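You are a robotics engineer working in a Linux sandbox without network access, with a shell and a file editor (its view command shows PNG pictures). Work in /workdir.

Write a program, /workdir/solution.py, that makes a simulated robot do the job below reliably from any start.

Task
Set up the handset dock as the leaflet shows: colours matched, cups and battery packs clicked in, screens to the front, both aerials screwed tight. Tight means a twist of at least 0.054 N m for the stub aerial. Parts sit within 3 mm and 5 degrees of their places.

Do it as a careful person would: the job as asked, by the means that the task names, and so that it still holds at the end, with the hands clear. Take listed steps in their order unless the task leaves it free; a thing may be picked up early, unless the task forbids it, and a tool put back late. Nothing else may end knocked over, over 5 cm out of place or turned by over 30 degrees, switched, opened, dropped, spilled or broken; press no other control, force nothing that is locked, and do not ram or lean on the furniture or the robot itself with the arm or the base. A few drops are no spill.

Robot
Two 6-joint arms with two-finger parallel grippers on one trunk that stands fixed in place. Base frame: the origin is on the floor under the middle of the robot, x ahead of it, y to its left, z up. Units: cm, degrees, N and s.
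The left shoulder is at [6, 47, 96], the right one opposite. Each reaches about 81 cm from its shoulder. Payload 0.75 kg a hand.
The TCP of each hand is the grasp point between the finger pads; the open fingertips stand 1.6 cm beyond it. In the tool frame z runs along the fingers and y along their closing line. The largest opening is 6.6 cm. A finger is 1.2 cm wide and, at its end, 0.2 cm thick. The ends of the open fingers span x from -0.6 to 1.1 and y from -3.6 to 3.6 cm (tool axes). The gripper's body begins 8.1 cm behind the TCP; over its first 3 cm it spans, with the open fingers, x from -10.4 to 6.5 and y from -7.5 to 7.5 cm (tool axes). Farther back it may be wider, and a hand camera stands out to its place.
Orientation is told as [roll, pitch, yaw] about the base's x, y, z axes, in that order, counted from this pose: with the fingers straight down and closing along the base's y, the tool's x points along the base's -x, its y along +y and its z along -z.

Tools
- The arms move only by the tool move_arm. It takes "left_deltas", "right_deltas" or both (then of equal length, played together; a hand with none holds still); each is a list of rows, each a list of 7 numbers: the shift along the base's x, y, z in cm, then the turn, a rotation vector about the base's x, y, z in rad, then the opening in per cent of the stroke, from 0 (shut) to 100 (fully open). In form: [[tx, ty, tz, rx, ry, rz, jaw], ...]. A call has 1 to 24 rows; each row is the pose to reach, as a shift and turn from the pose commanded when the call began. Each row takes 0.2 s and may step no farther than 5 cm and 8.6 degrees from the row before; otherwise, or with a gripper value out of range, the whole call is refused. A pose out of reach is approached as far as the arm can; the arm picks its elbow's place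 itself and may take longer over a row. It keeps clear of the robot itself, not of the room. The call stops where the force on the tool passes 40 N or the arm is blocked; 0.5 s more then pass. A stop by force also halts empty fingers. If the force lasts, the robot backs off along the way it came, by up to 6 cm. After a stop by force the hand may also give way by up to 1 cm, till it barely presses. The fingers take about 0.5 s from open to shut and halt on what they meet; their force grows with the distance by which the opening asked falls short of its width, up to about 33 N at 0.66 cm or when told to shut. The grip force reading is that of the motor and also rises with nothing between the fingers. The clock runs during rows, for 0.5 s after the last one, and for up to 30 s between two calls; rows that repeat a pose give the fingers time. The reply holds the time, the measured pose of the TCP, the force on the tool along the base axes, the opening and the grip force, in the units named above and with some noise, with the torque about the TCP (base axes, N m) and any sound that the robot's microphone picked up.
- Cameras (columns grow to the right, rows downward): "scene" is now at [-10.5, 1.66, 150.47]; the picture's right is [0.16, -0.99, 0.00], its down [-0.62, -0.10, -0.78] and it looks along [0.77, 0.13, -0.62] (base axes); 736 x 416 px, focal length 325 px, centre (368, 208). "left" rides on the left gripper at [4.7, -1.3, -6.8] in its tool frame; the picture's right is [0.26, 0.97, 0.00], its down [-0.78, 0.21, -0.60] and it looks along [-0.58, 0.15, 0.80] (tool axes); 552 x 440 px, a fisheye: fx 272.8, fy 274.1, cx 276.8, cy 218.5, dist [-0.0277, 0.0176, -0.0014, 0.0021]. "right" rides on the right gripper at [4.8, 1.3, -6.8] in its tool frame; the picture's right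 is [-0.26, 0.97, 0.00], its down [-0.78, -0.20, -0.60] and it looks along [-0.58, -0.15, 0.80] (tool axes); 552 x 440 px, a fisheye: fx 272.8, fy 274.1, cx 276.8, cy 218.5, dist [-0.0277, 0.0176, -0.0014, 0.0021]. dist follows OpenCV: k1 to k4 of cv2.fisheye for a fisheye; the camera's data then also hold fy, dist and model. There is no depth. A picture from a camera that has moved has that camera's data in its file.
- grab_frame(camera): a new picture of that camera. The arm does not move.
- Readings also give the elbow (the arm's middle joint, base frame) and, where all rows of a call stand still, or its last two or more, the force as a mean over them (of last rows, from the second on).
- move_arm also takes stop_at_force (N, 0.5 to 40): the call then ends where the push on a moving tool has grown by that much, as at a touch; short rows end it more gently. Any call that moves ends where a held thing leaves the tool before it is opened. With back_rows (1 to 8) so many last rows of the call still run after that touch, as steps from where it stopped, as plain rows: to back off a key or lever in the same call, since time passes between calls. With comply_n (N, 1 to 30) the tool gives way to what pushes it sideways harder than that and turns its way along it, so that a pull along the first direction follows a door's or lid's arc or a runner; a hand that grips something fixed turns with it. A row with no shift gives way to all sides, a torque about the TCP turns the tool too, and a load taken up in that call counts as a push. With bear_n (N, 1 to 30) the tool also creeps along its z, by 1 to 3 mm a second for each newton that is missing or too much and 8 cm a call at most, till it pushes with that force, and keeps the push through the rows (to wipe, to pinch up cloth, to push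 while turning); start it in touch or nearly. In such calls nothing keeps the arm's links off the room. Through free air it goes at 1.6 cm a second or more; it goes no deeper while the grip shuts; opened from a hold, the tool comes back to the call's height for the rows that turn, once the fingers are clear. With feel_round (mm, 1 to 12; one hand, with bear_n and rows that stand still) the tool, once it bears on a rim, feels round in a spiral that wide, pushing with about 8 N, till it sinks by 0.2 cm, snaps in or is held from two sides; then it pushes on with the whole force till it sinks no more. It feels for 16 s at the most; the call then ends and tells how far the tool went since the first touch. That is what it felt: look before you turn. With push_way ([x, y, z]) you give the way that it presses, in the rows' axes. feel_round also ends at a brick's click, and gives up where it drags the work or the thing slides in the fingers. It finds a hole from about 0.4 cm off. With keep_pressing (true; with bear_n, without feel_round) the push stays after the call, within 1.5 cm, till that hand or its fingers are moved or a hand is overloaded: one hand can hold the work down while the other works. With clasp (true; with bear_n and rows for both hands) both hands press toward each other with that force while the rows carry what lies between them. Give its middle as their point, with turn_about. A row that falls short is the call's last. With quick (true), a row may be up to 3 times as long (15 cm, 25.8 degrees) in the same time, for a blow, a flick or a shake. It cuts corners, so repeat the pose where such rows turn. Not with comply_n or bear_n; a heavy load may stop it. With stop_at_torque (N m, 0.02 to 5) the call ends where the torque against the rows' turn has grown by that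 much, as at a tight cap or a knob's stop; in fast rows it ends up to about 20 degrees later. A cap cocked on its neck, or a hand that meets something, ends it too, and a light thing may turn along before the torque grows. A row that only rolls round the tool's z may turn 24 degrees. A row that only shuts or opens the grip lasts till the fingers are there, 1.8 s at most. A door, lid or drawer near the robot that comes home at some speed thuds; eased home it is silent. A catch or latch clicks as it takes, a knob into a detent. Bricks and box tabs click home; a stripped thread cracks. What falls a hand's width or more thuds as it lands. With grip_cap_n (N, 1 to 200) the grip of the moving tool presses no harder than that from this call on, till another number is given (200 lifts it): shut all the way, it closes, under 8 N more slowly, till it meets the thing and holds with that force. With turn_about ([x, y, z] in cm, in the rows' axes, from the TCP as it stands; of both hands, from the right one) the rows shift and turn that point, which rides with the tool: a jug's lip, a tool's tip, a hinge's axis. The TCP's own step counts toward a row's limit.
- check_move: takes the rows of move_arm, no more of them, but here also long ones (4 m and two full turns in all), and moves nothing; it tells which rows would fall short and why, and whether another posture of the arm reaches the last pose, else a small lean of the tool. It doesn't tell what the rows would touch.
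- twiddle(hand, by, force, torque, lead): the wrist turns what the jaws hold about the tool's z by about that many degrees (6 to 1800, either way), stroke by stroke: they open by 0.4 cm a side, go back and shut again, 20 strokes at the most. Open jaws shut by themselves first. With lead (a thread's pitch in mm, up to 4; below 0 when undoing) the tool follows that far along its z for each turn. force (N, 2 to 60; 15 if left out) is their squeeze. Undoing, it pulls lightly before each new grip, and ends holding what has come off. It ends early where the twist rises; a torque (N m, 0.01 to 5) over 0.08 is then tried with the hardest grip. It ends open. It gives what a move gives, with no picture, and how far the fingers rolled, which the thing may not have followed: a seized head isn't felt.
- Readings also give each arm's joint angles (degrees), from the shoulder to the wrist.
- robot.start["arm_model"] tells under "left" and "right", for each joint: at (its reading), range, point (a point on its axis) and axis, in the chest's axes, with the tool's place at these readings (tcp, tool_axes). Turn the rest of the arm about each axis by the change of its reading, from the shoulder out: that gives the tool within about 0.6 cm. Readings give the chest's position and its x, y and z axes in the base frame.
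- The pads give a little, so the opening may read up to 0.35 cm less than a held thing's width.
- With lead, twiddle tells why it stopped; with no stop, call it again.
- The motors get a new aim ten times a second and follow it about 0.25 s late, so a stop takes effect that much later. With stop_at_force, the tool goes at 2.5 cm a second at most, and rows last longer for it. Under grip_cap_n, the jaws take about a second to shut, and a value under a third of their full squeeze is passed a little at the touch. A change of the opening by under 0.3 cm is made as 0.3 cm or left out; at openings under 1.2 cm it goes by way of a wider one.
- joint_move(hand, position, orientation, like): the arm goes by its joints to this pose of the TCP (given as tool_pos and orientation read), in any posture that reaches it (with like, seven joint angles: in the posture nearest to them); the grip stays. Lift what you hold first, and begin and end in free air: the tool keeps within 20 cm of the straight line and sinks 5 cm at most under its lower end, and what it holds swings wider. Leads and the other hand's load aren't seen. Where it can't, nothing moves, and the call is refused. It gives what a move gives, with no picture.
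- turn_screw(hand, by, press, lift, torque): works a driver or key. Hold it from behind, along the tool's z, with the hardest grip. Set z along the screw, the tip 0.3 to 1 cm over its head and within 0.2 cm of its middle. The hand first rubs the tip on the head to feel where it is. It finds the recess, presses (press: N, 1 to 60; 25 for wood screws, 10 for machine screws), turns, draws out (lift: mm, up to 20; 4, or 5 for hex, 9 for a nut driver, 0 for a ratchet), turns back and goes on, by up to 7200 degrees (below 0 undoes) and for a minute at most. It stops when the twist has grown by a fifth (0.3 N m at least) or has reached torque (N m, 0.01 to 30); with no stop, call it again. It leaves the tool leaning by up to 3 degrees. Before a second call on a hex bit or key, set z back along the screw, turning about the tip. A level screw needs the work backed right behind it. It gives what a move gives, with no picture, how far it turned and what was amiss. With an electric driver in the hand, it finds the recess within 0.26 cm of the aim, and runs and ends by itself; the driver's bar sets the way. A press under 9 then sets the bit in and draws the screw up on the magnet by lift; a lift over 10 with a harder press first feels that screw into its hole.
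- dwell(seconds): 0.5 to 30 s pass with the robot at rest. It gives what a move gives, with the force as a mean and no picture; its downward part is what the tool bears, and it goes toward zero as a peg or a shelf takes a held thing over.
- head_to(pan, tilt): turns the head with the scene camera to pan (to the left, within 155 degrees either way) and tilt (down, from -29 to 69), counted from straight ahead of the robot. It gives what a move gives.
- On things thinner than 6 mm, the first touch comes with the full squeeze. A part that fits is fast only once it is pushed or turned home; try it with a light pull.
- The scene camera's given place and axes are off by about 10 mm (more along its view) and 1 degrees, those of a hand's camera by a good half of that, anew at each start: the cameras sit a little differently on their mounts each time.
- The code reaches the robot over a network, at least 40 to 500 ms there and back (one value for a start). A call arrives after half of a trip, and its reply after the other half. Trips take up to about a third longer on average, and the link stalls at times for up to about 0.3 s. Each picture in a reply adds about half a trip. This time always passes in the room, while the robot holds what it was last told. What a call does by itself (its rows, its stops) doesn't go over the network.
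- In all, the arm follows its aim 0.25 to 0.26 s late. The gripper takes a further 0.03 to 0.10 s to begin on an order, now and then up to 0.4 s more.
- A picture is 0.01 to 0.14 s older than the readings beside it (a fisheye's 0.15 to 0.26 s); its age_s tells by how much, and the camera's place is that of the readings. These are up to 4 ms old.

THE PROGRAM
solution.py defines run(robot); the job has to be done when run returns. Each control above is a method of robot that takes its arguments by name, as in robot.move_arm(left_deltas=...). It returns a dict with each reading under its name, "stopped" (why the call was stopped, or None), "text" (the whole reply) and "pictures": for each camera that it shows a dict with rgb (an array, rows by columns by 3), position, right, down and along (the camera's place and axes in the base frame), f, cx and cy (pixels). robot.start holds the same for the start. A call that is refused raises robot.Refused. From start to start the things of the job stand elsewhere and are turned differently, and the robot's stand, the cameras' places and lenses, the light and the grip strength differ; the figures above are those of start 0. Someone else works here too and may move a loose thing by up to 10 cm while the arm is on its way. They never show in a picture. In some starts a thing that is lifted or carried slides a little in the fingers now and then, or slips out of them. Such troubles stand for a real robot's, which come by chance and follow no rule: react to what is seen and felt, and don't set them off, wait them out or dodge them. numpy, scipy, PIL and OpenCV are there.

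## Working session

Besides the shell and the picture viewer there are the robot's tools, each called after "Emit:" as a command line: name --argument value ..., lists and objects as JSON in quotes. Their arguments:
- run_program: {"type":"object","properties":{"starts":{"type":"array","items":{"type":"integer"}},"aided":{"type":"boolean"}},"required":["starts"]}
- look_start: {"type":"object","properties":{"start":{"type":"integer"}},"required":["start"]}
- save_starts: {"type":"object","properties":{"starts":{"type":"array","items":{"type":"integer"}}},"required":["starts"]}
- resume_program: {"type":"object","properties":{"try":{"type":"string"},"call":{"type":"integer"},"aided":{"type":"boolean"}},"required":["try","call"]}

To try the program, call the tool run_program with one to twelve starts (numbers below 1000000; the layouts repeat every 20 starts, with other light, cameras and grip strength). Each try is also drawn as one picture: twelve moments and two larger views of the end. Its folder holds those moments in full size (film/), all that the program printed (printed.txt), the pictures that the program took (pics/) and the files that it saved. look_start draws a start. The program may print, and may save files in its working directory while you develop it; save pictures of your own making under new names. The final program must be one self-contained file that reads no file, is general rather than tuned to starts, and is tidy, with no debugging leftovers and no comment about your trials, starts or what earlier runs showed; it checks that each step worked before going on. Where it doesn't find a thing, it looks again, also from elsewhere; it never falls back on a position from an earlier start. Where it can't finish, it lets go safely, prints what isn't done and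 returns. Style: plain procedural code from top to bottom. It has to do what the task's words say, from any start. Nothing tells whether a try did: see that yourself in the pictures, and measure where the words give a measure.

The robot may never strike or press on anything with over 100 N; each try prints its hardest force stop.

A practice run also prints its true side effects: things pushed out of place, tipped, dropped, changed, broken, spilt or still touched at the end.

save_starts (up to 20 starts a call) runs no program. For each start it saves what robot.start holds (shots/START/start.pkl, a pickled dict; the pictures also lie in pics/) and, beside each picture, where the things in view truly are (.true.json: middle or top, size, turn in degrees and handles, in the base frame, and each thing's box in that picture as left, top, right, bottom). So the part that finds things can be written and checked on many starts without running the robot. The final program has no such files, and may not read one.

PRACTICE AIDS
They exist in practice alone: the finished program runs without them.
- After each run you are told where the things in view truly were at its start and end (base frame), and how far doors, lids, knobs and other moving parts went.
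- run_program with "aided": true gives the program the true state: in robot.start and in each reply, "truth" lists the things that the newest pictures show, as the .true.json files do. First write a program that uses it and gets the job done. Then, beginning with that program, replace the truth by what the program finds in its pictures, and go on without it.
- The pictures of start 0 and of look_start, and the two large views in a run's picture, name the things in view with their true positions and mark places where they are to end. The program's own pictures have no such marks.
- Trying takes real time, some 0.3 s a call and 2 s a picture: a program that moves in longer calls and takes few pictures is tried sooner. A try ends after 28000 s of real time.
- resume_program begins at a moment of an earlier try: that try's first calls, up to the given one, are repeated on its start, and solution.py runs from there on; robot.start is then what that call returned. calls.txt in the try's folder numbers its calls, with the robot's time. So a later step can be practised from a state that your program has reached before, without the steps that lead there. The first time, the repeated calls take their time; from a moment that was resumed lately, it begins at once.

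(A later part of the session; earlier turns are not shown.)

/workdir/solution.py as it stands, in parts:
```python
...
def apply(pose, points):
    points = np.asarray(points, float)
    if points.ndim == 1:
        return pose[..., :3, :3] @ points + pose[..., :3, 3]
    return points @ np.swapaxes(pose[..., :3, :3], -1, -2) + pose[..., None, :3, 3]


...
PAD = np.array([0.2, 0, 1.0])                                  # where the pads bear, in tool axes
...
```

```bash
cd /workdir; grep -h "stroke\| arc " runs/030_start141/log.txt | cut -c1-170; echo; grep -h "stroke\| arc " runs/030_start149/log.txt | cut -c1-170 | head -45
```

```text
[629 996s cpu72] arc 5 50
[631 1000s cpu72] stroke 0.0 -44.7 44.7 0 [-0.15, -0.02, 0.03] 1.02 [0. 0. 0.] 33.0
[636 1010s cpu73] stroke 5.27 -44.81 94.78 0 [-0.12, -0.03, -0.02] 1.05 [-0.1  -0.03  0.  ] 23.8
[641 1019s cpu74] stroke 5.18 -45.09 145.06 0 [-0.13, -0.04, 0.02] 1.05 [0.1 0.  0. ] 26.8
[646 1028s cpu74] stroke 4.94 -45.18 195.18 0 [-0.18, -0.04, -0.03] 1.05 [ 0.16 -0.09  0.  ] 23.7
[651 1037s cpu75] stroke 5.22 -45.5 245.9 0 [-0.07, -0.06, 0.1] 1.05 [ 0.27 -0.07  0.  ] 24.7
[656 1047s cpu76] stroke 5.54 -45.78 297.21 0 [-0.16, -0.08, 0.09] 1.05 [ 0.39 -0.13  0.  ] 26.9
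[661 1056s cpu76] stroke 5.15 -45.85 348.2 0 [-0.12, 0.12, 0.03] 1.02 [ 0.52 -0.17  0.  ] 23.6
[666 1064s cpu77] stroke 4.93 -45.43 398.56 0 [0.12, 0.08, 0.08] 1.05 [ 0.6  -0.16  0.  ] 23.7
[672 1074s cpu77] stroke 4.89 -45.52 448.97 0 [-0.01, 0.07, 0.04] 1.05 [ 0.6  -0.18  0.  ] 26.3
[677 1083s cpu78] stroke 5.45 -45.73 500.15 0 [-0.05, -0.09, 0.05] 1.05 [ 0.6 -0.2  0. ] 26.2
[682 1092s cpu79] stroke 5.4 -45.93 551.48 0 [-0.08, -0.09, 0.06] 1.05 [ 0.6 -0.2  0. ] 24.6
[687 1102s cpu80] stroke 5.04 -45.64 602.16 0 [0.17, 0.03, 0.17] 1.02 [ 0.6  -0.26  0.  ] 25.1
[693 1111s cpu80] stroke 5.0 -45.19 652.35 0 [0.09, 0.23, 0.15] 1.05 [ 0.6  -0.26  0.  ] 24.3
[699 1121s cpu81] stroke 4.89 -45.45 702.69 0 [0.08, -0.06, 0.13] 1.05 [ 0.6 -0.3  0. ] 24.9
[704 1131s cpu82] stroke 5.51 -45.78 753.98 0 [0.03, 0.02, 0.12] 1.05 [ 0.6  -0.31  0.  ] 24.5
[709 1141s cpu83] stroke 5.2 -45.78 804.96 0 [0.14, 0.04, 0.13] 1.05 [ 0.6  -0.34  0.  ] 26.3
[714 1150s cpu83] stroke 5.04 -45.79 855.78 0 [0.09, -0.03, 0.14] 1.05 [ 0.6  -0.37  0.  ] 23.5
[719 1159s cpu84] stroke 5.5 -46.0 907.27 0 [0.14, 0.02, 0.18] 1.05 [ 0.6  -0.36  0.  ] 24.1
[724 1168s cpu85] stroke 5.34 -45.68 958.29 0 [0.15, 0.06, 0.13] 1.05 [ 0.6 -0.4  0. ] 24.1
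[729 1178s cpu85] stroke 5.31 -45.59 1009.19 0 [0.13, 0.08, 0.14] 1.05 [ 0.6  -0.43  0.  ] 23.9
[734 1187s cpu86] stroke 5.4 -45.8 1060.38 0 [0.17, 0.04, 0.16] 1.02 [ 0.6  -0.41  0.  ] 24.3
[739 1196s cpu87] stroke 5.19 -45.73 1111.3 0 [0.09, 0.06, 0.15] 1.02 [ 0.6  -0.48  0.  ] 24.6
[744 1205s cpu88] stroke 5.18 -45.65 1162.14 0 [0.12, 0.03, 0.19] 1.05 [ 0.6  -0.48  0.  ] 24.3
[749 1215s cpu88] stroke 5.11 -46.11 1213.36 0 [0.08, -0.05, 0.19] 1.02 [ 0.6  -0.49  0.  ] 24.3
[754 1223s cpu89] stroke 5.03 -45.77 1264.15 0 [0.18, 0.09, 0.15] 1.02 [ 0.6  -0.52  0.  ] 24.5
[760 1234s cpu90] stroke 5.41 -45.61 1315.17 0 [0.13, 0.05, 0.19] 1.02 [ 0.6  -0.55  0.  ] 24.8
[766 1244s cpu91] stroke 5.19 -45.4 1365.76 0 [0.07, 0.09, 0.22] 1.05 [ 0.6  -0.55  0.  ] 24.4
[771 1254s cpu92] stroke 5.1 -45.68 1416.54 0 [0.09, 0.04, 0.18] 1.02 [ 0.6  -0.54  0.  ] 24.9
[776 1262s cpu93] stroke 4.87 -45.55 1466.96 0 [0.09, 0.13, 0.23] 1.02 [ 0.6 -0.6  0. ] 23.5
[781 1271s cpu93] stroke 4.99 -45.48 1517.42 0 [0.15, 0.05, 0.3] 1.05 [ 0.6 -0.6  0. ] 23.6
[786 1280s cpu94] stroke 5.12 -45.84 1568.39 0 [0.0, 0.06, 0.26] 1.02 [ 0.6  -0.59  0.  ] 26.4
[791 1290s cpu95] stroke 5.0 -45.65 1619.03 0 [0.11, 0.11, 0.23] 1.02 [ 0.6 -0.6  0. ] 24.4
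[796 1299s cpu96] stroke 5.0 -45.6 1669.63 0 [0.01, 0.13, 0.25] 1.02 [ 0.6 -0.6  0. ] 24.0
[801 1309s cpu96] stroke 4.95 -46.05 1720.63 0 [0.01, -0.01, 0.25] 1.02 [ 0.6 -0.6  0. ] 23.3
[806 1318s cpu97] stroke 5.04 -46.15 1771.82 0 [0.11, 0.04, 0.27] 1.02 [ 0.6 -0.6  0. ] 24.4
[811 1328s cpu98] stroke 5.1 -45.86 1822.78 0 [0.12, 0.1, 0.27] 1.02 [ 0.6 -0.6  0. ] 23.8
[816 1338s cpu99] stroke 5.11 -45.87 1873.77 0 [0.12, 0.1, 0.28] 1.02 [ 0.6 -0.6  0. ] 24.2
[869 1405s cpu102] arc 20 115
[871 1412s cpu102] stroke 0.16 -94.54 94.71 0 [0.0, 0.23, 0.07] 1.02 [0. 0. 0.] 32.9
[876 1426s cpu102] stroke 20.03 -94.56 209.3 0 [0.0, 0.28, 0.08] 1.05 [ 0.03 -0.03 -0.  ] 23.6
[881 1440s cpu103] stroke 20.1 -94.85 324.26 0 [-0.02, 0.27, 0.07] 1.05 [ 0.01 -0.01 -0.  ] 27.1
[886 1454s cpu103] stroke 20.24 -94.67 439.17 0 [-0.06, 0.04, 0.1] 1.05 [ 0.03 -0.03 -0.  ] 25.0
[891 1468s cpu103] stroke 20.24 -94.81 554.21 0 [0.04, 0.2, 0.08] 1.05 [-0.01 -0.01 -0.  ] 25.3
[896 1483s cpu103] stroke 20.0 -94.65 668.86 0 [0.09, 0.16, 0.07] 1.05 [-0.   -0.02 -0.  ] 25.5
[901 1497s cpu104] stroke 20.01 -94.73 783.6 0 [0.01, 0.19, 0.1] 1.05 [-0.01  0.   -0.  ] 25.3
[906 1509s cpu104] stroke 20.11 -94.78 898.5 0 [0.07, 0.1, 0.12] 1.02 [-0.02 -0.01 -0.  ] 24.8
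[911 1522s cpu104] stroke 20.05 -94.77 1013.31 0 [-0.01, 0.17, 0.1] 1.02 [ 0.   -0.02 -0.  ] 24.8
[916 1536s cpu105] stroke 20.0 -94.8 1128.11 0 [-0.02, 0.22, 0.08] 1.02 [-0.02 -0.01 -0.  ] 24.7
[921 1550s cpu105] stroke 20.11 -94.55 1242.77 0 [0.02, 0.25, 0.1] 1.02 [-0.   -0.02 -0.  ] 25.1
[926 1564s cpu105] stroke 19.89 -94.41 1357.07 0 [0.0, 0.07, 0.06] 1.02 [-0. -0. -0.] 25.0
[931 1579s cpu106] stroke 20.26 -94.51 1471.85 0 [0.03, 0.11, 0.19] 1.02 [-0.03 -0.01 -0.  ] 24.9
[936 1587s cpu106] stroke 20.13 15.78 1491.85 1 [0.17, -0.12, -0.21] 1.05 [-0.02 -0.01 -0.  ] 24.1
[941 1593s cpu107] stroke 20.63 14.28 1511.85 2 [0.11, -0.11, -0.19] 1.05 [-0.1  -0.05 -0.  ] 23.8
[946 1598s cpu107] stroke 21.05 13.37 1531.85 3 [0.13, -0.09, -0.2] 1.02 [-0.1  -0.03 -0.  ] 24.4

[908 1356s cpu87] arc 10 50
[910 1360s cpu87] stroke -0.11 -39.46 39.35 0 [0.02, -0.05, 0.01] 1.05 [0. 0. 0.] 32.9
[916 1370s cpu88] stroke 10.19 -39.78 89.32 0 [-0.15, 0.0, 0.0] 1.08 [ 0.01  0.03 -0.  ] 25.6
[921 1378s cpu89] stroke 10.0 -40.06 139.39 0 [-0.13, 0.02, 0.03] 1.05 [ 0.07  0.03 -0.  ] 24.1
[926 1386s cpu89] stroke 10.14 -40.58 190.1 0 [0.05, 0.01, 0.03] 1.05 [ 0.2  -0.01 -0.  ] 26.6
[931 1394s cpu90] stroke 9.94 -40.34 240.39 0 [0.05, 0.07, 0.02] 1.05 [ 0.23 -0.07 -0.  ] 23.7
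[936 1403s cpu90] stroke 10.06 -40.06 290.51 0 [0.03, 0.09, -0.01] 1.08 [ 0.33 -0.09 -0.  ] 23.9
[941 1410s cpu91] stroke 10.0 -40.12 340.63 0 [-0.02, 0.1, 0.0] 1.05 [ 0.31 -0.08 -0.  ] 27.1
[947 1419s cpu91] stroke 10.11 -40.04 390.78 0 [-0.03, 0.07, -0.03] 1.05 [ 0.22 -0.12  0.  ] 24.6
[952 1428s cpu92] stroke 10.16 -40.29 441.23 0 [-0.11, 0.03, -0.01] 1.05 [ 0.28 -0.16  0.  ] 24.2
[957 1436s cpu92] stroke 10.07 -40.28 491.58 0 [-0.16, -0.06, -0.01] 1.05 [ 0.29 -0.15  0.  ] 23.9
[962 1444s cpu93] stroke 9.95 -39.79 541.32 0 [0.03, 0.1, 0.02] 1.05 [ 0.25 -0.17  0.  ] 23.8
[967 1452s cpu93] stroke 10.09 -39.92 591.32 0 [-0.15, 0.08, 0.01] 1.05 [ 0.24 -0.2  -0.  ] 24.3
[972 1460s cpu94] stroke 10.04 -39.99 641.36 0 [-0.01, 0.13, 0.05] 1.05 [ 0.21 -0.23  0.  ] 24.2
[977 1469s cpu94] stroke 10.09 -39.77 691.22 0 [0.01, 0.07, 0.02] 1.05 [ 0.17 -0.27  0.  ] 24.3
[982 1477s cpu95] stroke 10.08 -40.21 741.51 0 [-0.11, 0.12, -0.02] 1.05 [ 0.25 -0.24 -0.  ] 26.3
[987 1485s cpu96] stroke 10.06 -40.13 791.7 0 [-0.15, -0.05, 0.05] 1.05 [ 0.2 -0.3 -0. ] 24.2
[992 1494s cpu96] stroke 10.23 -39.95 841.88 0 [0.02, -0.03, 0.01] 1.05 [ 0.15 -0.3  -0.  ] 26.5
[997 1502s cpu97] stroke 10.13 -40.25 892.27 0 [0.03, -0.02, 0.01] 1.05 [ 0.07 -0.3  -0.  ] 26.9
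[1002 1510s cpu98] stroke 9.93 -40.02 942.21 0 [-0.1, 0.12, 0.01] 1.05 [ 0.07 -0.35 -0.  ] 26.6
[1007 1519s cpu98] stroke 10.19 -39.74 992.14 0 [-0.16, -0.01, -0.01] 1.05 [ 0.17 -0.38 -0.  ] 26.4
[1012 1527s cpu99] stroke 9.97 -39.67 1041.79 0 [-0.09, 0.07, -0.01] 1.05 [ 0.02 -0.41  0.  ] 26.1
[1017 1535s cpu99] stroke 10.05 -39.85 1091.68 0 [0.06, -0.03, -0.03] 1.05 [ 0.04 -0.42  0.  ] 26.5
[1022 1543s cpu100] stroke 10.16 -39.56 1141.4 0 [-0.14, 0.11, 0.05] 1.05 [-0.02 -0.39 -0.  ] 23.8
[1027 1551s cpu101] stroke 10.08 -39.85 1191.33 0 [-0.14, -0.02, 0.04] 1.05 [ 0.05 -0.47 -0.  ] 24.4
[1032 1560s cpu101] stroke 10.09 -39.92 1241.34 0 [-0.08, 0.06, -0.01] 1.05 [ 0.   -0.47 -0.  ] 24.7
[1037 1568s cpu102] stroke 10.01 -39.96 1291.31 0 [-0.16, 0.0, -0.02] 1.05 [ 0.06 -0.5  -0.  ] 23.9
[1042 1576s cpu102] stroke 10.02 -39.59 1340.92 0 [-0.06, 0.09, 0.0] 1.05 [-0.01 -0.5  -0.  ] 25.0
[1047 1585s cpu103] stroke 10.17 -39.42 1390.51 0 [0.1, 0.02, 0.01] 1.05 [ 0.01 -0.52 -0.  ] 24.3
[1052 1593s cpu104] stroke 9.96 -39.92 1440.39 0 [-0.12, -0.07, -0.02] 1.05 [-0.   -0.56 -0.  ] 23.9
[1057 1601s cpu104] stroke 10.14 -39.47 1490.0 0 [-0.11, -0.01, 0.12] 1.05 [-0.05 -0.58 -0.  ] 25.2
[1062 1609s cpu105] stroke 10.26 -39.96 1540.22 0 [0.0, -0.07, 0.07] 1.02 [-0.04 -0.59 -0.  ] 23.2
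[1067 1618s cpu106] stroke 10.16 -39.8 1590.17 0 [-0.07, -0.02, 0.04] 1.02 [ 0.  -0.6 -0. ] 23.8
[1072 1626s cpu106] stroke 9.99 -39.91 1640.07 0 [0.0, -0.06, 0.04] 1.02 [ 0.07 -0.6   0.  ] 25.5
[1077 1635s cpu107] stroke 10.07 -39.78 1689.92 0 [-0.06, -0.02, 0.05] 1.02 [ 0.06 -0.6  -0.  ] 23.8
[1082 1644s cpu107] stroke 10.1 -40.1 1740.13 0 [-0.03, -0.03, 0.07] 1.02 [ 0.09 -0.6  -0.  ] 24.0
[1087 1652s cpu108] stroke 10.04 -40.0 1790.16 0 [-0.11, -0.01, 0.08] 1.02 [ 0.12 -0.6   0.  ] 24.2
[1092 1660s cpu109] stroke 10.0 -40.07 1840.23 0 [-0.05, -0.01, 0.09] 1.02 [ 0.15 -0.6  -0.  ] 24.9
[1130 1717s cpu113] arc 10 45
[1132 1721s cpu113] stroke -0.35 -34.86 34.52 0 [0.03, 0.34, 0.12] 1.02 [0. 0. 0.] 32.5
[1137 1729s cpu114] stroke 10.13 -34.57 79.21 0 [-0.08, 0.35, 0.11] 1.05 [ 0.   -0.06 -0.  ] 24.0
[1142 1737s cpu114] stroke 10.26 -34.96 124.43 0 [-0.08, 0.32, 0.1] 1.05 [-0.06 -0.05 -0.  ] 24.3
[1148 1746s cpu115] stroke 10.2 -34.87 169.5 0 [0.05, 0.3, 0.05] 1.05 [-0.09 -0.01 -0.  ] 26.4
[1153 1755s cpu115] stroke 10.03 -35.03 214.56 0 [0.14, 0.13, 0.07] 1.05 [-0.09 -0.01 -0.  ] 25.8
[1159 1767s cpu118] stroke 9.88 -34.81 259.25 0 [-0.06, 0.2, 0.03] 1.05 [-0.09 -0.04 -0.  ] 23.7
```

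```bash
cd /workdir; cat src/dev.py; sed -n '/^\[629 /,/^\[666 /p' runs/030_start141/log.txt | cut -c1-200; ls runs/030_start141
```

```text
import pickle as _pk, time as _tm, os as _os
np.set_printoptions(suppress=True, linewidth=220, precision=2)
DEV = dict(n=0, calls=0, fits=0)


def dev_note(*a):
    a = [round(float(x), 2) if isinstance(x, (float, np.floating)) else x for x in a]
    open('log.txt', 'a').write(f"[{DEV['calls']} {LINK['reading']['t']:.0f}s cpu{_tm.process_time():.0f}] " + ' '.join(map(str, a)) + '\n')


def dev_state():
    return dict(ARM={h: dict(a) for h, a in ARM.items()}, things={n: {k: t[k] for k in t if k not in ('low', 'high', 'outline', 'paint', 'tint', 'is_rod', 'planes', 'owner', 'middle', 'half')} for n, t in THINGS.items()},
                link={k: v for k, v in LINK.items() if k not in ('robot', 'reading', 'pattern')}, reading={k: v for k, v in LINK['reading'].items() if k not in ('pictures', 'text', 'truth', 'arm_model')}, calls=DEV['calls'])


def dev_picture(camera, picture):
    DEV['calls'] += 1
    picture['id'] = (DEV['calls'], camera)
    _pk.dump((DEV['calls'], dev_state()), open('states.pkl', 'ab'))


def dev_fit(pictures, movable, poses, steps):
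    DEV['fits'] += 1
    _pk.dump(dict(n=DEV['fits'], pics=[(p.get('id'), p['pose']) for p in pictures], names=[t['name'] for t, _ in movable], prior=[w for _, w in movable], poses=poses, steps=steps, state=dev_state()), open('fits.pkl', 'ab'))
    dev_note('    fit', DEV['fits'], [p.get('id', (0,))[0] for p in pictures], *[f"| {t['name']} {t['support']:.2f} {t['shown']:.0f} {s[:3]} {np.degrees(s[3:]).round(1)}" for (t, _), s in zip(movable, steps)],
             'cam', steps[len(movable), :3], np.degrees(steps[len(movable), 3:]).round(1))
    if len(pictures) == 1 and pictures[0].get('id', (0,))[0] == DEV['calls'] and LINK.get('working'):
        for t, _ in movable:
            dev_truth(t)


_STD = ('tool_pos', 'orientation', 'contact_force', 'mean force', 'moment', 'finger_gap', 'finger_force', 'joint angles', 'elbow', 'joints allow')


def dev_call(name, arguments, reply):
    DEV['calls'] += 1
    odd = [l for l in reply['text'].split('\n') if l and not any(s in l for s in _STD) and not l.startswith(('t:', 'chest', 'head pan', 'truth', 'stops so far'))]
    if odd or reply['stopped']:
        dev_note('  !!', name, reply['stopped'], odd)
    h = arguments.get('hand') or ('left' if 'left_deltas' in arguments else 'right')
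    if 'aim' in ARM.get(h, {}):
        _pk.dump(dict(n=DEV['calls'], h=h, name=name, q=sensed(h), tool=tool(h), bias=ARM[h]['bias'], before=ARM[h]['aim'], rows=arguments.get(h + '_deltas'),
                      F=reply.get(h + '_mean force', reply[h + '_contact_force']), M=reply[h + '_moment'], gap=opening(h), t=reply['t']), open('calls.pkl', 'ab'))


def dev_part(tag, hand, thing, goal, point=(0, 0, 0)):
    e = between(np.eye(4), inv(goal) @ where(thing), point)
    r = LINK['reading']
    dev_note('      ', tag, e[:3], np.degrees(e[3:]).round(1), 'F', np.round(r.get(hand + '_mean force', r[hand + '_contact_force'])), 'M', r[hand + '_moment'], 'gap', opening(hand))


def dev_step(steps):
    dev_note('DONE', steps[0][0])
    _pk.dump((DEV['calls'], len(steps) - 1, dev_state()), open('steps.pkl', 'ab'))


def dev_end(steps):
    dev_note('END', [s[0] for s in steps])
    for hand in HANDS if LINK.get('working') else ():
        pics = look_at(np.array([0, 0, 8.0]), [hand], (30, 38), [])
        for t in DEV.get('truth') or []:
            dev_note('   final', t['name'], t['centre'] - LINK.get('origin', np.zeros(3)), 'yaw', t.get('yaw', 0) + 90, 'tilt', t.get('tilt'))
        park(hand)


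def dev_resume(robot, steps):
    """On a resumed try, takes up the state that was saved at the end of the step with the same clock reading."""
    if robot.start.get('t', 0) < 5:
        return
    import glob
    best = None
    for path in sorted(p for p in glob.glob('/workdir/runs/*/steps.pkl') if p.split('/')[3] >= '022'):
        f = open(path, 'rb')
        try:
            while True:
                n, left, s = _pk.load(f)
                miss = sum(norm(np.subtract(s['reading'][h + '_tool_pos'], robot.start[h + '_tool_pos'])) for h in HANDS) + 0.05 * abs(s['reading']['t'] - robot.start['t'])
                if best is None or miss < best[0]:
                    best = miss, path, n, left, s
        except EOFError:
            pass
    miss, path, n, left, s = best
    ARM.update(s['ARM']); LINK.update(s['link'], robot=robot); DEV['calls'] = n
    dev_note('RESUMED', path, n, miss)
    for name, t in s['things'].items():
        THINGS[name].update(t)
    del steps[:len(steps) - left]


def dev_seat(tag, hand, thing, seat, point=(0, 0, 0)):
    e = socket_error(thing, *seat(), point)
    r = LINK['reading']
    dev_note('      ', tag, e[:3], np.degrees(e[3:]).round(1), 'F', np.round(r.get(hand + '_mean force', r[hand + '_contact_force'])), 'gap', opening(hand))


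def dev_wrap(robot):
    plain = robot.grab_frame

    def grab_frame(camera):
        r = plain(camera=camera)
        DEV['truth'] = r.get('truth')
        for t in DEV['truth'] or []:
            if t['name'] == 'charging dock' and 'origin' not in LINK:
                LINK['origin'] = np.array([t['centre'][0], t['centre'][1], 75.6])
        return r
    robot.grab_frame = grab_frame
    for t in robot.start.get('truth') or []:
        if t['name'] == 'charging dock' and 'origin' not in LINK:
            LINK['origin'] = np.array([t['centre'][0], t['centre'][1], 75.6])


def dev_truth(thing, tag=''):
    name = {'pack': 'battery pack', 'aerial': 'stub aerial', 'fixture': 'charging dock'}.get(thing['kind'], thing['name'])
    found = [t for t in DEV.get('truth') or [] if t['name'] == name]
    if found and 'origin' in LINK and is_placed(thing):
        t = min(found, key=lambda t: norm(t['centre'] - LINK['origin'] - centre(thing)))
        dev_note('      TRUTH', tag, thing['name'], t['centre'] - LINK['origin'], 'mine-true', centre(thing) - t['centre'] + LINK['origin'], 'yaw', t['yaw'] + 90, 'tilt', t.get('tilt'))
[629 996s cpu72]     fit 205 [629] | aerial 2 0.93 80 [-0.02 -0.01  0.03] [1.7 0.8 0. ] cam [ 0.  0. -0.] [ 0. -0.  0.]
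[629 996s cpu72]       TRUTH  aerial 2 [ 4.3 14.8  8.2] mine-true [ 0.03 -0.07  0.08] yaw 10.0 tilt 0
[629 996s cpu72]     fit 206 [629] | dock 0.93 252 [ 0.   -0.02  0.  ] [0.  0.  0.1] cam [-0.    0.01 -0.01] [-0. -0. -0.]
[629 996s cpu72]       TRUTH  dock [0. 0. 2.] mine-true [-0.04 -0.01 -0.01] yaw 0.0 tilt 0
[629 996s cpu72]        drop 0.37 ON [-0.04  0.04  0.5 ] [ 1.4  0.6 -0.1] F [-7.  5.  5.] gap 1.02
[629 996s cpu72] arc 5 50
[631 1000s cpu72] stroke 0.0 -44.7 44.7 0 [-0.15, -0.02, 0.03] 1.02 [0. 0. 0.] 33.0
[633 1002s cpu73]     fit 207 [633] | dock 0.96 152 [ 0.11  0.02 -0.  ] [-0. -0.  0.] cam [-0. -0.  0.] [-0.  0. -0.]
[633 1002s cpu73]       TRUTH  dock [0. 0. 2.] mine-true [ 0.06  0.01 -0.02] yaw 0.0 tilt 0
[633 1002s cpu73]     fit 208 [633] | aerial 2 0.78 67 [-0.09 -0.03  0.01] [ 0.2 -0.6  0. ] cam [ 0.  0. -0.] [ 0. -0.  0.]
[633 1002s cpu73]       TRUTH  aerial 2 [ 4.3 14.8  8.2] mine-true [0.02 0.02 0.02] yaw -34.0 tilt 0
[633 1002s cpu73]        free [-0.04 -0.01  0.44] [ 0.2 -0.6 -0. ] F [-11.   5.   2.] gap 2.42
[636 1010s cpu73] stroke 5.27 -44.81 94.78 0 [-0.12, -0.03, -0.02] 1.05 [-0.1  -0.03  0.  ] 23.8
[638 1011s cpu74]     fit 209 [638] | dock 0.94 158 [-0.14 -0.04  0.  ] [-0.  -0.   0.2] cam [ 0.  0. -0.] [ 0. -0.  0.]
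[638 1011s cpu74]       TRUTH  dock [-0.1  0.   2. ] mine-true [ 0.02 -0.04 -0.02] yaw 0.0 tilt 0
[638 1011s cpu74]     fit 210 [638] | aerial 2 0.77 68 [-0.03  0.01  0.06] [ 0.2 -0.3  0. ] cam [ 0. -0. -0.] [ 0. -0.  0.]
[638 1011s cpu74]       TRUTH  aerial 2 [ 4.2 14.8  8.2] mine-true [-0.02  0.02  0.05] yaw -84.0 tilt 0
[638 1011s cpu74]        free [-0.01  0.02  0.48] [ 0.2 -0.3 -0. ] F [-15.   7.   2.] gap 2.45
[641 1019s cpu74] stroke 5.18 -45.09 145.06 0 [-0.13, -0.04, 0.02] 1.05 [0.1 0.  0. ] 26.8
[643 1020s cpu74]     fit 211 [643] | dock 0.96 168 [-0.02  0.07 -0.  ] [-0.  -0.   0.1] cam [ 0. -0.  0.] [-0.  0.  0.]
[643 1020s cpu74]       TRUTH  dock [-0.1  0.   2. ] mine-true [-0.    0.04 -0.02] yaw 1.0 tilt 0
[643 1020s cpu74]     fit 212 [643] | aerial 2 0.84 71 [-0.06 -0.02  0.  ] [-0.4 -0.2  0. ] cam [ 0.  0. -0.] [ 0. -0.  0.]
[643 1020s cpu74]       TRUTH  aerial 2 [ 4.1 14.8  8.2] mine-true [-0.01  0.08 -0.03] yaw 226.0 tilt 0
[643 1020s cpu74]        free [-0.04 -0.06  0.4 ] [-0.4 -0.2 -0. ] F [-6.  3.  2.] gap 2.45
[646 1028s cpu74] stroke 4.94 -45.18 195.18 0 [-0.18, -0.04, -0.03] 1.05 [ 0.16 -0.09  0.  ] 23.7
[648 1029s cpu75]     fit 213 [648] | dock 0.94 162 [-0.04 -0.03 -0.  ] [-0.  -0.   0.2] cam [0. 0. 0.] [0. 0. 0.]
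[648 1029s cpu75]       TRUTH  dock [-0.2  0.   2. ] mine-true [ 0.05  0.01 -0.02] yaw 1.0 tilt 0
[648 1029s cpu75]     fit 214 [648] | aerial 2 0.78 67 [-0.03 -0.    0.06] [ 0.4 -0.5  0. ] cam [ 0.  0. -0.] [-0. -0.  0.]
[648 1029s cpu75]       TRUTH  aerial 2 [ 4.1 14.9  8.2] mine-true [-0.09 -0.01  0.01] yaw 177.0 tilt 0
[648 1029s cpu75]        free [0.01 0.03 0.45] [ 0.4 -0.5 -0. ] F [-11.   6.   2.] gap 2.45
[651 1037s cpu75] stroke 5.22 -45.5 245.9 0 [-0.07, -0.06, 0.1] 1.05 [ 0.27 -0.07  0.  ] 24.7
[653 1038s cpu75]     fit 215 [653] | dock 0.96 168 [-0.06  0.03 -0.  ] [-0.  -0.   0.2] cam [ 0. -0.  0.] [0. 0. 0.]
[653 1038s cpu75]       TRUTH  dock [-0.2  0.   2. ] mine-true [-0.01  0.04 -0.02] yaw 1.0 tilt 0
[653 1038s cpu76]     fit 216 [653] | aerial 2 0.78 69 [-0.05 -0.01  0.04] [-0.1 -0.1 -0. ] cam [ 0.  0. -0.] [ 0. -0.  0.]
[653 1038s cpu76]       TRUTH  aerial 2 [ 3.9 14.9  8.1] mine-true [-0.03  0.04  0.08] yaw 125.0 tilt 0
[653 1038s cpu76]        free [-0.04 -0.02  0.42] [-0.1 -0.1 -0. ] F [-13.   7.   3.] gap 2.36
[656 1047s cpu76] stroke 5.54 -45.78 297.21 0 [-0.16, -0.08, 0.09] 1.05 [ 0.39 -0.13  0.  ] 26.9
[658 1048s cpu76]     fit 217 [658] | dock 0.96 178 [-0.05  0.02 -0.  ] [-0.  -0.   0.3] cam [ 0. -0.  0.] [-0.  0.  0.]
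[658 1048s cpu76]       TRUTH  dock [-0.3  0.   2. ] mine-true [ 0.04  0.07 -0.02] yaw 1.0 tilt 0
[658 1048s cpu76]     fit 218 [658] | aerial 2 0.85 69 [-0.05 -0.02  0.03] [-0.4 -0.1 -0. ] cam [ 0.  0. -0.] [ 0. -0.  0.]
[658 1048s cpu76]       TRUTH  aerial 2 [ 3.8 14.9  8.1] mine-true [-0.06  0.07  0.04] yaw 75.0 tilt 0
[658 1048s cpu76]        free [-0.04 -0.05  0.39] [-0.4 -0.1 -0. ] F [-12.   7.   3.] gap 2.45
[661 1056s cpu76] stroke 5.15 -45.85 348.2 0 [-0.12, 0.12, 0.03] 1.02 [ 0.52 -0.17  0.  ] 23.6
[663 1057s cpu77]     fit 219 [663] | dock 0.94 179 [-0.04 -0.03  0.  ] [-0.  -0.   0.2] cam [ 0.  0. -0.] [0. 0. 0.]
[663 1057s cpu77]       TRUTH  dock [-0.3  0.   2. ] mine-true [ 0.    0.04 -0.02] yaw 1.0 tilt 0
[663 1057s cpu77]     fit 220 [663] | aerial 2 0.76 69 [-0.02  0.01  0.08] [ 0.6 -0.6 -0. ] cam [ 0. -0. -0.] [-0.  0.  0.]
[663 1057s cpu77]       TRUTH  aerial 2 [ 3.7 14.9  8.1] mine-true [-0.02  0.09  0.07] yaw 26.0 tilt 0
[663 1057s cpu77]        free [0.03 0.05 0.42] [ 0.6 -0.6 -0. ] F [-14.   7.   3.] gap 2.42
[666 1064s cpu77] stroke 4.93 -45.43 398.56 0 [0.12, 0.08, 0.08] 1.05 [ 0.6  -0.16  0.  ] 23.7
calls.pkl
calls.txt
film
film.png
fits.pkl
log.txt
pics
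printed.txt
solution.py
states.pkl
steps.pkl
```

View /workdir/runs/030_start141/film.png

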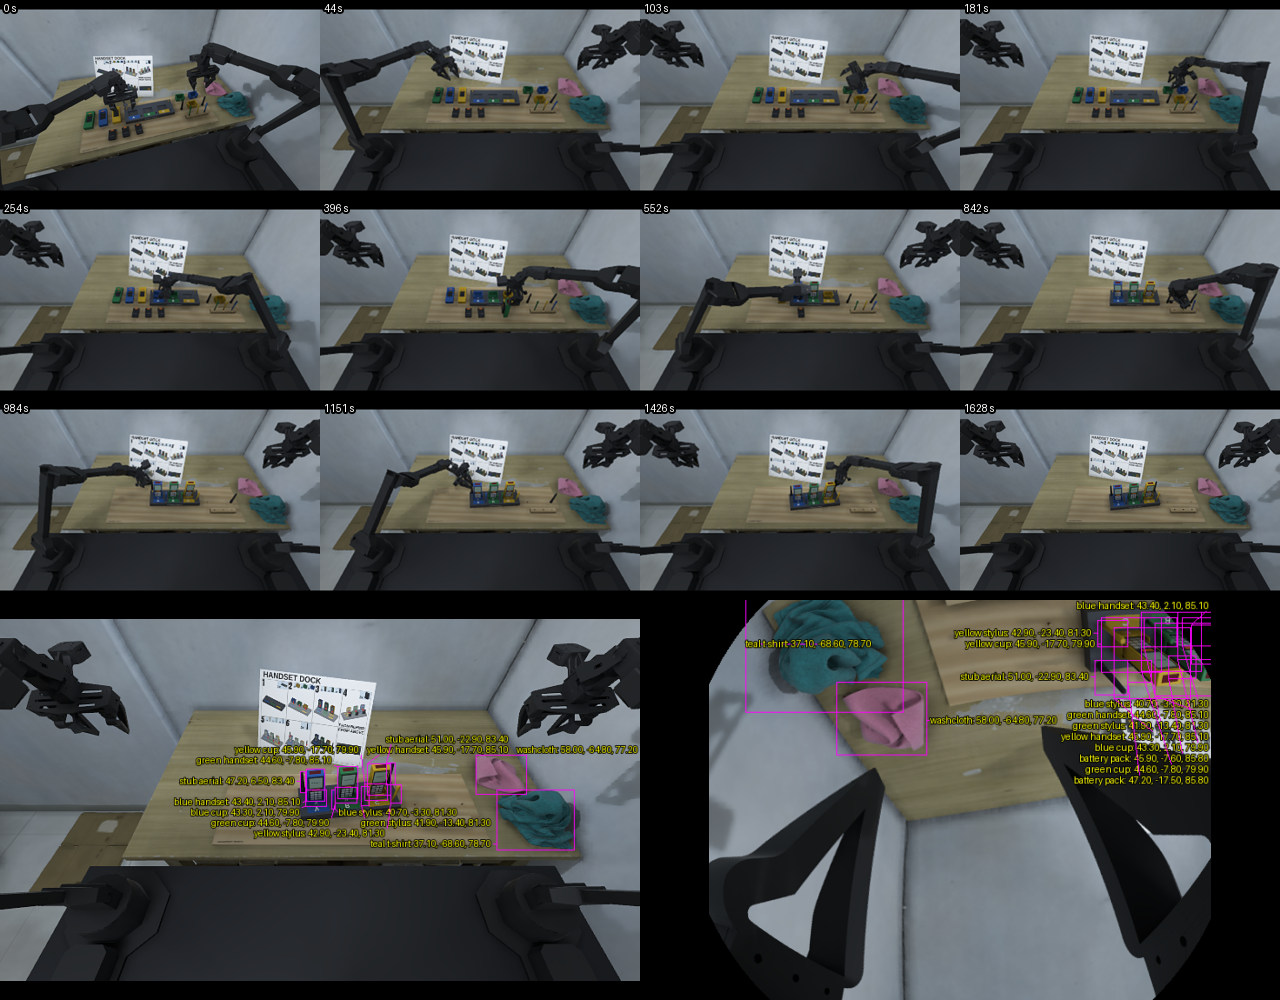

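```bash
cd /workdir; cat > dev/creep.py <<'EOF'
import sys, pickle, re, numpy as np
sys.path.insert(0, '/workdir')
import solution as S
np.set_printoptions(suppress=True, linewidth=220, precision=2)
def load(p):
    f = open(p, 'rb'); out = []
    try:
        while True: out.append(pickle.load(f))
    except EOFError: return out
run = sys.argv[1]; which = int(sys.argv[2]); n = int(sys.argv[3]) if len(sys.argv) > 3 else 60
log = open(f'/workdir/runs/{run}/log.txt').read().splitlines()
arcs = [int(re.match(r'\[(\d+)', l)[1]) for l in log if '] arc ' in l]
a = arcs[which]
states = dict(load(f'/workdir/runs/{run}/states.pkl'))
st = states[a]
aer = [t for t in st['things'].values() if t['kind'] == 'aerial' and t['on'] in S.HANDS][0]
at = aer['at']; print('aerial at', at)
# point on the axis nearest to PAD
p = at[:3, 3] + at[:3, 2] * ((S.PAD - at[:3, 3]) @ at[:3, 2])
print('grip point', p, 'height', (S.PAD - at[:3, 3]) @ at[:3, 2])
truth = {}
for l in log:
    m = re.match(r'\[(\d+).*TRUTH\s+aerial \d \[(.*?)\]', l)
    if m: truth[int(m[1])] = np.array(m[2].split(), float)
for c in load(f'/workdir/runs/{run}/calls.pkl'):
    if a - 1 <= c['n'] <= a + n:
        if c['n'] - 1 in truth: print('      truth', truth[c['n'] - 1])
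        print(c['n'], len(c['rows'] or []), S.apply(c['tool'], p), 'y', c['tool'][:3, 1], 'z', c['tool'][:3, 2], 'F', np.round(c['F']), 'gap', c['gap'])
EOF
python3 dev/creep.py 030_start141 0 75
```

```text
aerial at [[ 0.66 -0.01 -0.75  4.75]
 [ 0.   -1.    0.01 -0.01]
 [-0.75 -0.01 -0.66  5.02]
 [ 0.    0.    0.    1.  ]]
grip point [0.2  0.05 1.  ] height 6.070419834966132
628 2 [ 4.35 14.75  9.73] y [0.94 0.33 0.01] z [ 0.26 -0.71 -0.66] F [-7.  5.  5.] gap 1.02
      truth [ 4.3 14.8  8.2]
630 2 [ 4.35 14.76  9.72] y [0.94 0.33 0.01] z [ 0.26 -0.71 -0.66] F [-6.  5.  4.] gap 1.02
631 7 [ 4.31 14.74  9.71] y [ 0.9  -0.43  0.01] z [-0.32 -0.7  -0.63] F [-14.   6.   5.] gap 1.02
632 2 [ 4.28 14.88  8.96] y [ 0.9  -0.43 -0.  ] z [-0.33 -0.7  -0.64] F [-11.   5.   2.] gap 2.42
      truth [ 4.3 14.8  8.2]
634 9 [ 4.35 14.8   9.67] y [0.91 0.41 0.01] z [ 0.32 -0.7  -0.63] F [ 8. -5. -4.] gap 2.42
635 2 [ 4.31 14.84  9.63] y [0.91 0.42 0.01] z [ 0.33 -0.7  -0.63] F [ 7. -4. -1.] gap 1.05
636 8 [ 4.22 14.83  9.61] y [ 0.9  -0.43  0.01] z [-0.33 -0.7  -0.63] F [-14.   7.   5.] gap 1.05
637 2 [ 4.12 14.93  9.12] y [ 0.9  -0.43 -0.  ] z [-0.34 -0.7  -0.63] F [-15.   7.   2.] gap 2.45
      truth [ 4.2 14.8  8.2]
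639 9 [ 4.24 14.69  9.61] y [0.91 0.41 0.01] z [ 0.33 -0.7  -0.64] F [ 8. -5. -3.] gap 2.45
640 2 [ 4.24 14.78  9.65] y [0.91 0.42 0.01] z [ 0.33 -0.7  -0.63] F [ 8. -5. -1.] gap 1.05
641 8 [ 4.1  14.76  9.61] y [ 0.9  -0.43  0.01] z [-0.33 -0.7  -0.63] F [-15.   7.   4.] gap 1.05
642 2 [ 4.26 14.94  9.32] y [ 0.91 -0.43  0.01] z [-0.33 -0.7  -0.63] F [-6.  3.  2.] gap 2.45
      truth [ 4.1 14.8  8.2]
644 9 [ 4.14 14.88  9.71] y [0.91 0.42 0.01] z [ 0.33 -0.7  -0.64] F [ 7. -4. -4.] gap 2.45
645 2 [ 4.12 14.85  9.72] y [0.91 0.42 0.01] z [ 0.33 -0.7  -0.63] F [ 8. -4. -1.] gap 1.05
646 8 [ 4.05 14.83  9.67] y [ 0.9  -0.43 -0.  ] z [-0.33 -0.7  -0.63] F [-17.   9.   5.] gap 1.05
647 2 [ 4.2  14.93  9.09] y [ 0.9  -0.43 -0.  ] z [-0.33 -0.7  -0.64] F [-11.   6.   2.] gap 2.45
      truth [ 4.1 14.9  8.2]
649 9 [ 4.08 14.77  9.7 ] y [0.91 0.42 0.02] z [ 0.33 -0.7  -0.64] F [ 8. -5. -5.] gap 2.45
650 2 [ 4.1  14.8   9.67] y [0.9  0.43 0.01] z [ 0.34 -0.7  -0.63] F [ 8. -5. -1.] gap 1.05
651 8 [ 3.89 14.81  9.62] y [ 0.9  -0.43 -0.  ] z [-0.33 -0.7  -0.63] F [-19.  12.   6.] gap 1.05
652 2 [ 4.21 14.99  9.17] y [ 0.91 -0.42  0.  ] z [-0.32 -0.7  -0.64] F [-13.   7.   3.] gap 2.36
      truth [ 3.9 14.9  8.1]
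654 9 [ 3.89 14.85  9.62] y [0.9  0.43 0.01] z [ 0.34 -0.7  -0.63] F [ 7. -4. -4.] gap 2.36
655 2 [ 3.9  14.87  9.65] y [0.9  0.44 0.01] z [ 0.34 -0.69 -0.64] F [ 7. -5. -1.] gap 1.02
656 8 [ 3.78 14.85  9.61] y [ 0.9  -0.43 -0.  ] z [-0.33 -0.7  -0.63] F [-21.  13.   7.] gap 1.05
657 2 [ 4.24 15.09  9.03] y [ 0.91 -0.41 -0.  ] z [-0.32 -0.7  -0.64] F [-12.   7.   3.] gap 2.45
      truth [ 3.8 14.9  8.1]
659 9 [ 3.79 14.85  9.68] y [0.9  0.43 0.01] z [ 0.34 -0.69 -0.64] F [ 8. -5. -4.] gap 2.45
660 2 [ 3.82 14.87  9.7 ] y [0.9  0.44 0.01] z [ 0.34 -0.69 -0.63] F [ 7. -5. -1.] gap 1.05
661 8 [ 3.69 14.85  9.62] y [ 0.91 -0.43 -0.01] z [-0.34 -0.7  -0.63] F [-18.  12.   8.] gap 1.02
662 2 [ 4.13 14.93  8.98] y [ 0.91 -0.42 -0.  ] z [-0.32 -0.7  -0.64] F [-14.   7.   3.] gap 2.42
      truth [ 3.7 14.9  8.1]
664 9 [ 3.76 14.92  9.69] y [0.9  0.43 0.01] z [ 0.34 -0.69 -0.63] F [ 8. -5. -4.] gap 2.42
665 2 [ 3.69 14.98  9.59] y [0.9  0.44 0.01] z [ 0.34 -0.69 -0.64] F [ 6. -4. -1.] gap 1.05
666 8 [ 3.66 14.92  9.53] y [ 0.91 -0.42 -0.01] z [-0.33 -0.7  -0.63] F [-20.  13.   7.] gap 1.05
667 2 [ 4.14 15.02  8.95] y [ 0.91 -0.41 -0.  ] z [-0.32 -0.7  -0.64] F [-15.   8.   2.] gap 2.45
      truth [ 3.6 15.   8.1]
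669 9 [ 3.65 14.84  9.62] y [0.9  0.43 0.01] z [ 0.35 -0.69 -0.63] F [ 8. -5. -5.] gap 2.45
670 2 [ 3.78 15.02  9.64] y [0.9  0.44 0.01] z [ 0.35 -0.69 -0.63] F [ 8. -6. -4.] gap 2.45
671 2 [ 3.65 15.    9.67] y [0.9  0.44 0.01] z [ 0.34 -0.69 -0.63] F [ 5. -5. -2.] gap 1.05
672 8 [ 3.56 14.95  9.62] y [ 0.91 -0.41 -0.01] z [-0.33 -0.71 -0.63] F [-21.  13.   8.] gap 1.05
673 2 [ 4.11 14.92  9.17] y [ 0.92 -0.4   0.  ] z [-0.31 -0.7  -0.64] F [-12.   6.   3.] gap 2.45
      truth [ 3.5 15.   8.1]
675 9 [ 3.58 14.93  9.69] y [0.9  0.43 0.01] z [ 0.34 -0.69 -0.63] F [ 8. -5. -4.] gap 2.45
676 2 [ 3.53 15.    9.72] y [0.89 0.45 0.01] z [ 0.35 -0.69 -0.64] F [ 7. -5. -1.] gap 1.02
677 8 [ 3.47 14.93  9.68] y [ 0.91 -0.42 -0.01] z [-0.33 -0.7  -0.63] F [-23.  15.   9.] gap 1.05
678 2 [ 3.95 14.92  9.08] y [ 0.91 -0.4  -0.  ] z [-0.31 -0.71 -0.64] F [-16.   9.   3.] gap 2.45
      truth [ 3.5 15.   8.1]
680 9 [ 3.41 14.97  9.66] y [0.9  0.44 0.01] z [ 0.35 -0.69 -0.64] F [ 7. -5. -3.] gap 2.45
681 2 [ 3.47 15.01  9.69] y [0.89 0.45 0.01] z [ 0.35 -0.69 -0.63] F [ 8. -5. -1.] gap 1.02
682 8 [ 3.4  14.96  9.61] y [ 0.91 -0.41 -0.01] z [-0.33 -0.7  -0.63] F [-21.  14.   7.] gap 1.05
683 2 [ 4.   14.89  9.26] y [ 0.92 -0.4   0.  ] z [-0.31 -0.71 -0.64] F [-8.  5.  3.] gap 2.45
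      truth [ 3.4 15.   8.1]
685 9 [ 3.4  15.    9.68] y [0.9  0.44 0.01] z [ 0.35 -0.69 -0.64] F [ 7. -5. -4.] gap 2.45
686 2 [ 3.4  15.02  9.7 ] y [0.89 0.45 0.01] z [ 0.35 -0.69 -0.63] F [ 7. -5. -1.] gap 1.02
687 8 [ 3.3  14.94  9.64] y [ 0.91 -0.41 -0.01] z [-0.32 -0.7  -0.63] F [-21.  13.   9.] gap 1.02
688 2 [ 3.74 15.06  9.04] y [ 0.92 -0.4  -0.01] z [-0.31 -0.71 -0.64] F [-14.   7.   3.] gap 2.42
      truth [ 3.3 15.1  8. ]
690 9 [ 3.2  14.86  9.66] y [0.9  0.44 0.01] z [ 0.35 -0.69 -0.63] F [ 8. -6. -4.] gap 2.42
691 2 [ 3.28 15.06  9.61] y [0.89 0.45 0.01] z [ 0.35 -0.69 -0.64] F [ 6. -4. -4.] gap 2.42
692 2 [ 3.3  15.07  9.65] y [0.89 0.45 0.01] z [ 0.35 -0.69 -0.63] F [ 7. -6. -1.] gap 1.05
693 8 [ 3.21 15.02  9.58] y [ 0.92 -0.4  -0.01] z [-0.32 -0.71 -0.63] F [-19.  13.   8.] gap 1.05
694 2 [ 3.74 14.98  9.04] y [ 0.92 -0.4  -0.  ] z [-0.31 -0.71 -0.64] F [-11.   6.   3.] gap 2.36
      truth [ 3.2 15.1  8. ]
696 9 [ 3.08 14.89  9.68] y [0.89 0.45 0.02] z [ 0.36 -0.69 -0.64] F [ 7. -4. -4.] gap 2.36
697 2 [ 3.22 15.08  9.75] y [0.89 0.45 0.01] z [ 0.36 -0.69 -0.63] F [ 7. -5. -5.] gap 2.36
698 2 [ 3.15 15.14  9.67] y [0.89 0.45 0.01] z [ 0.36 -0.69 -0.63] F [ 6. -5. -1.] gap 1.05
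699 8 [ 3.15 15.1   9.58] y [ 0.92 -0.4  -0.01] z [-0.32 -0.71 -0.63] F [-22.  15.   9.] gap 1.05
700 2 [ 3.65 15.02  8.99] y [ 0.92 -0.39 -0.  ] z [-0.3  -0.71 -0.64] F [-12.   7.   3.] gap 2.45
      truth [ 3.1 15.1  8. ]
702 9 [ 3.03 15.01  9.68] y [0.89 0.45 0.02] z [ 0.36 -0.68 -0.63] F [ 8. -4. -4.] gap 2.45
703 2 [ 3.08 15.07  9.72] y [0.89 0.47 0.01] z [ 0.36 -0.68 -0.64] F [ 8. -6. -1.] gap 1.02
704 8 [ 2.95 15.01  9.69] y [ 0.92 -0.4  -0.01] z [-0.31 -0.71 -0.63] F [-22.  14.   8.] gap 1.05
```

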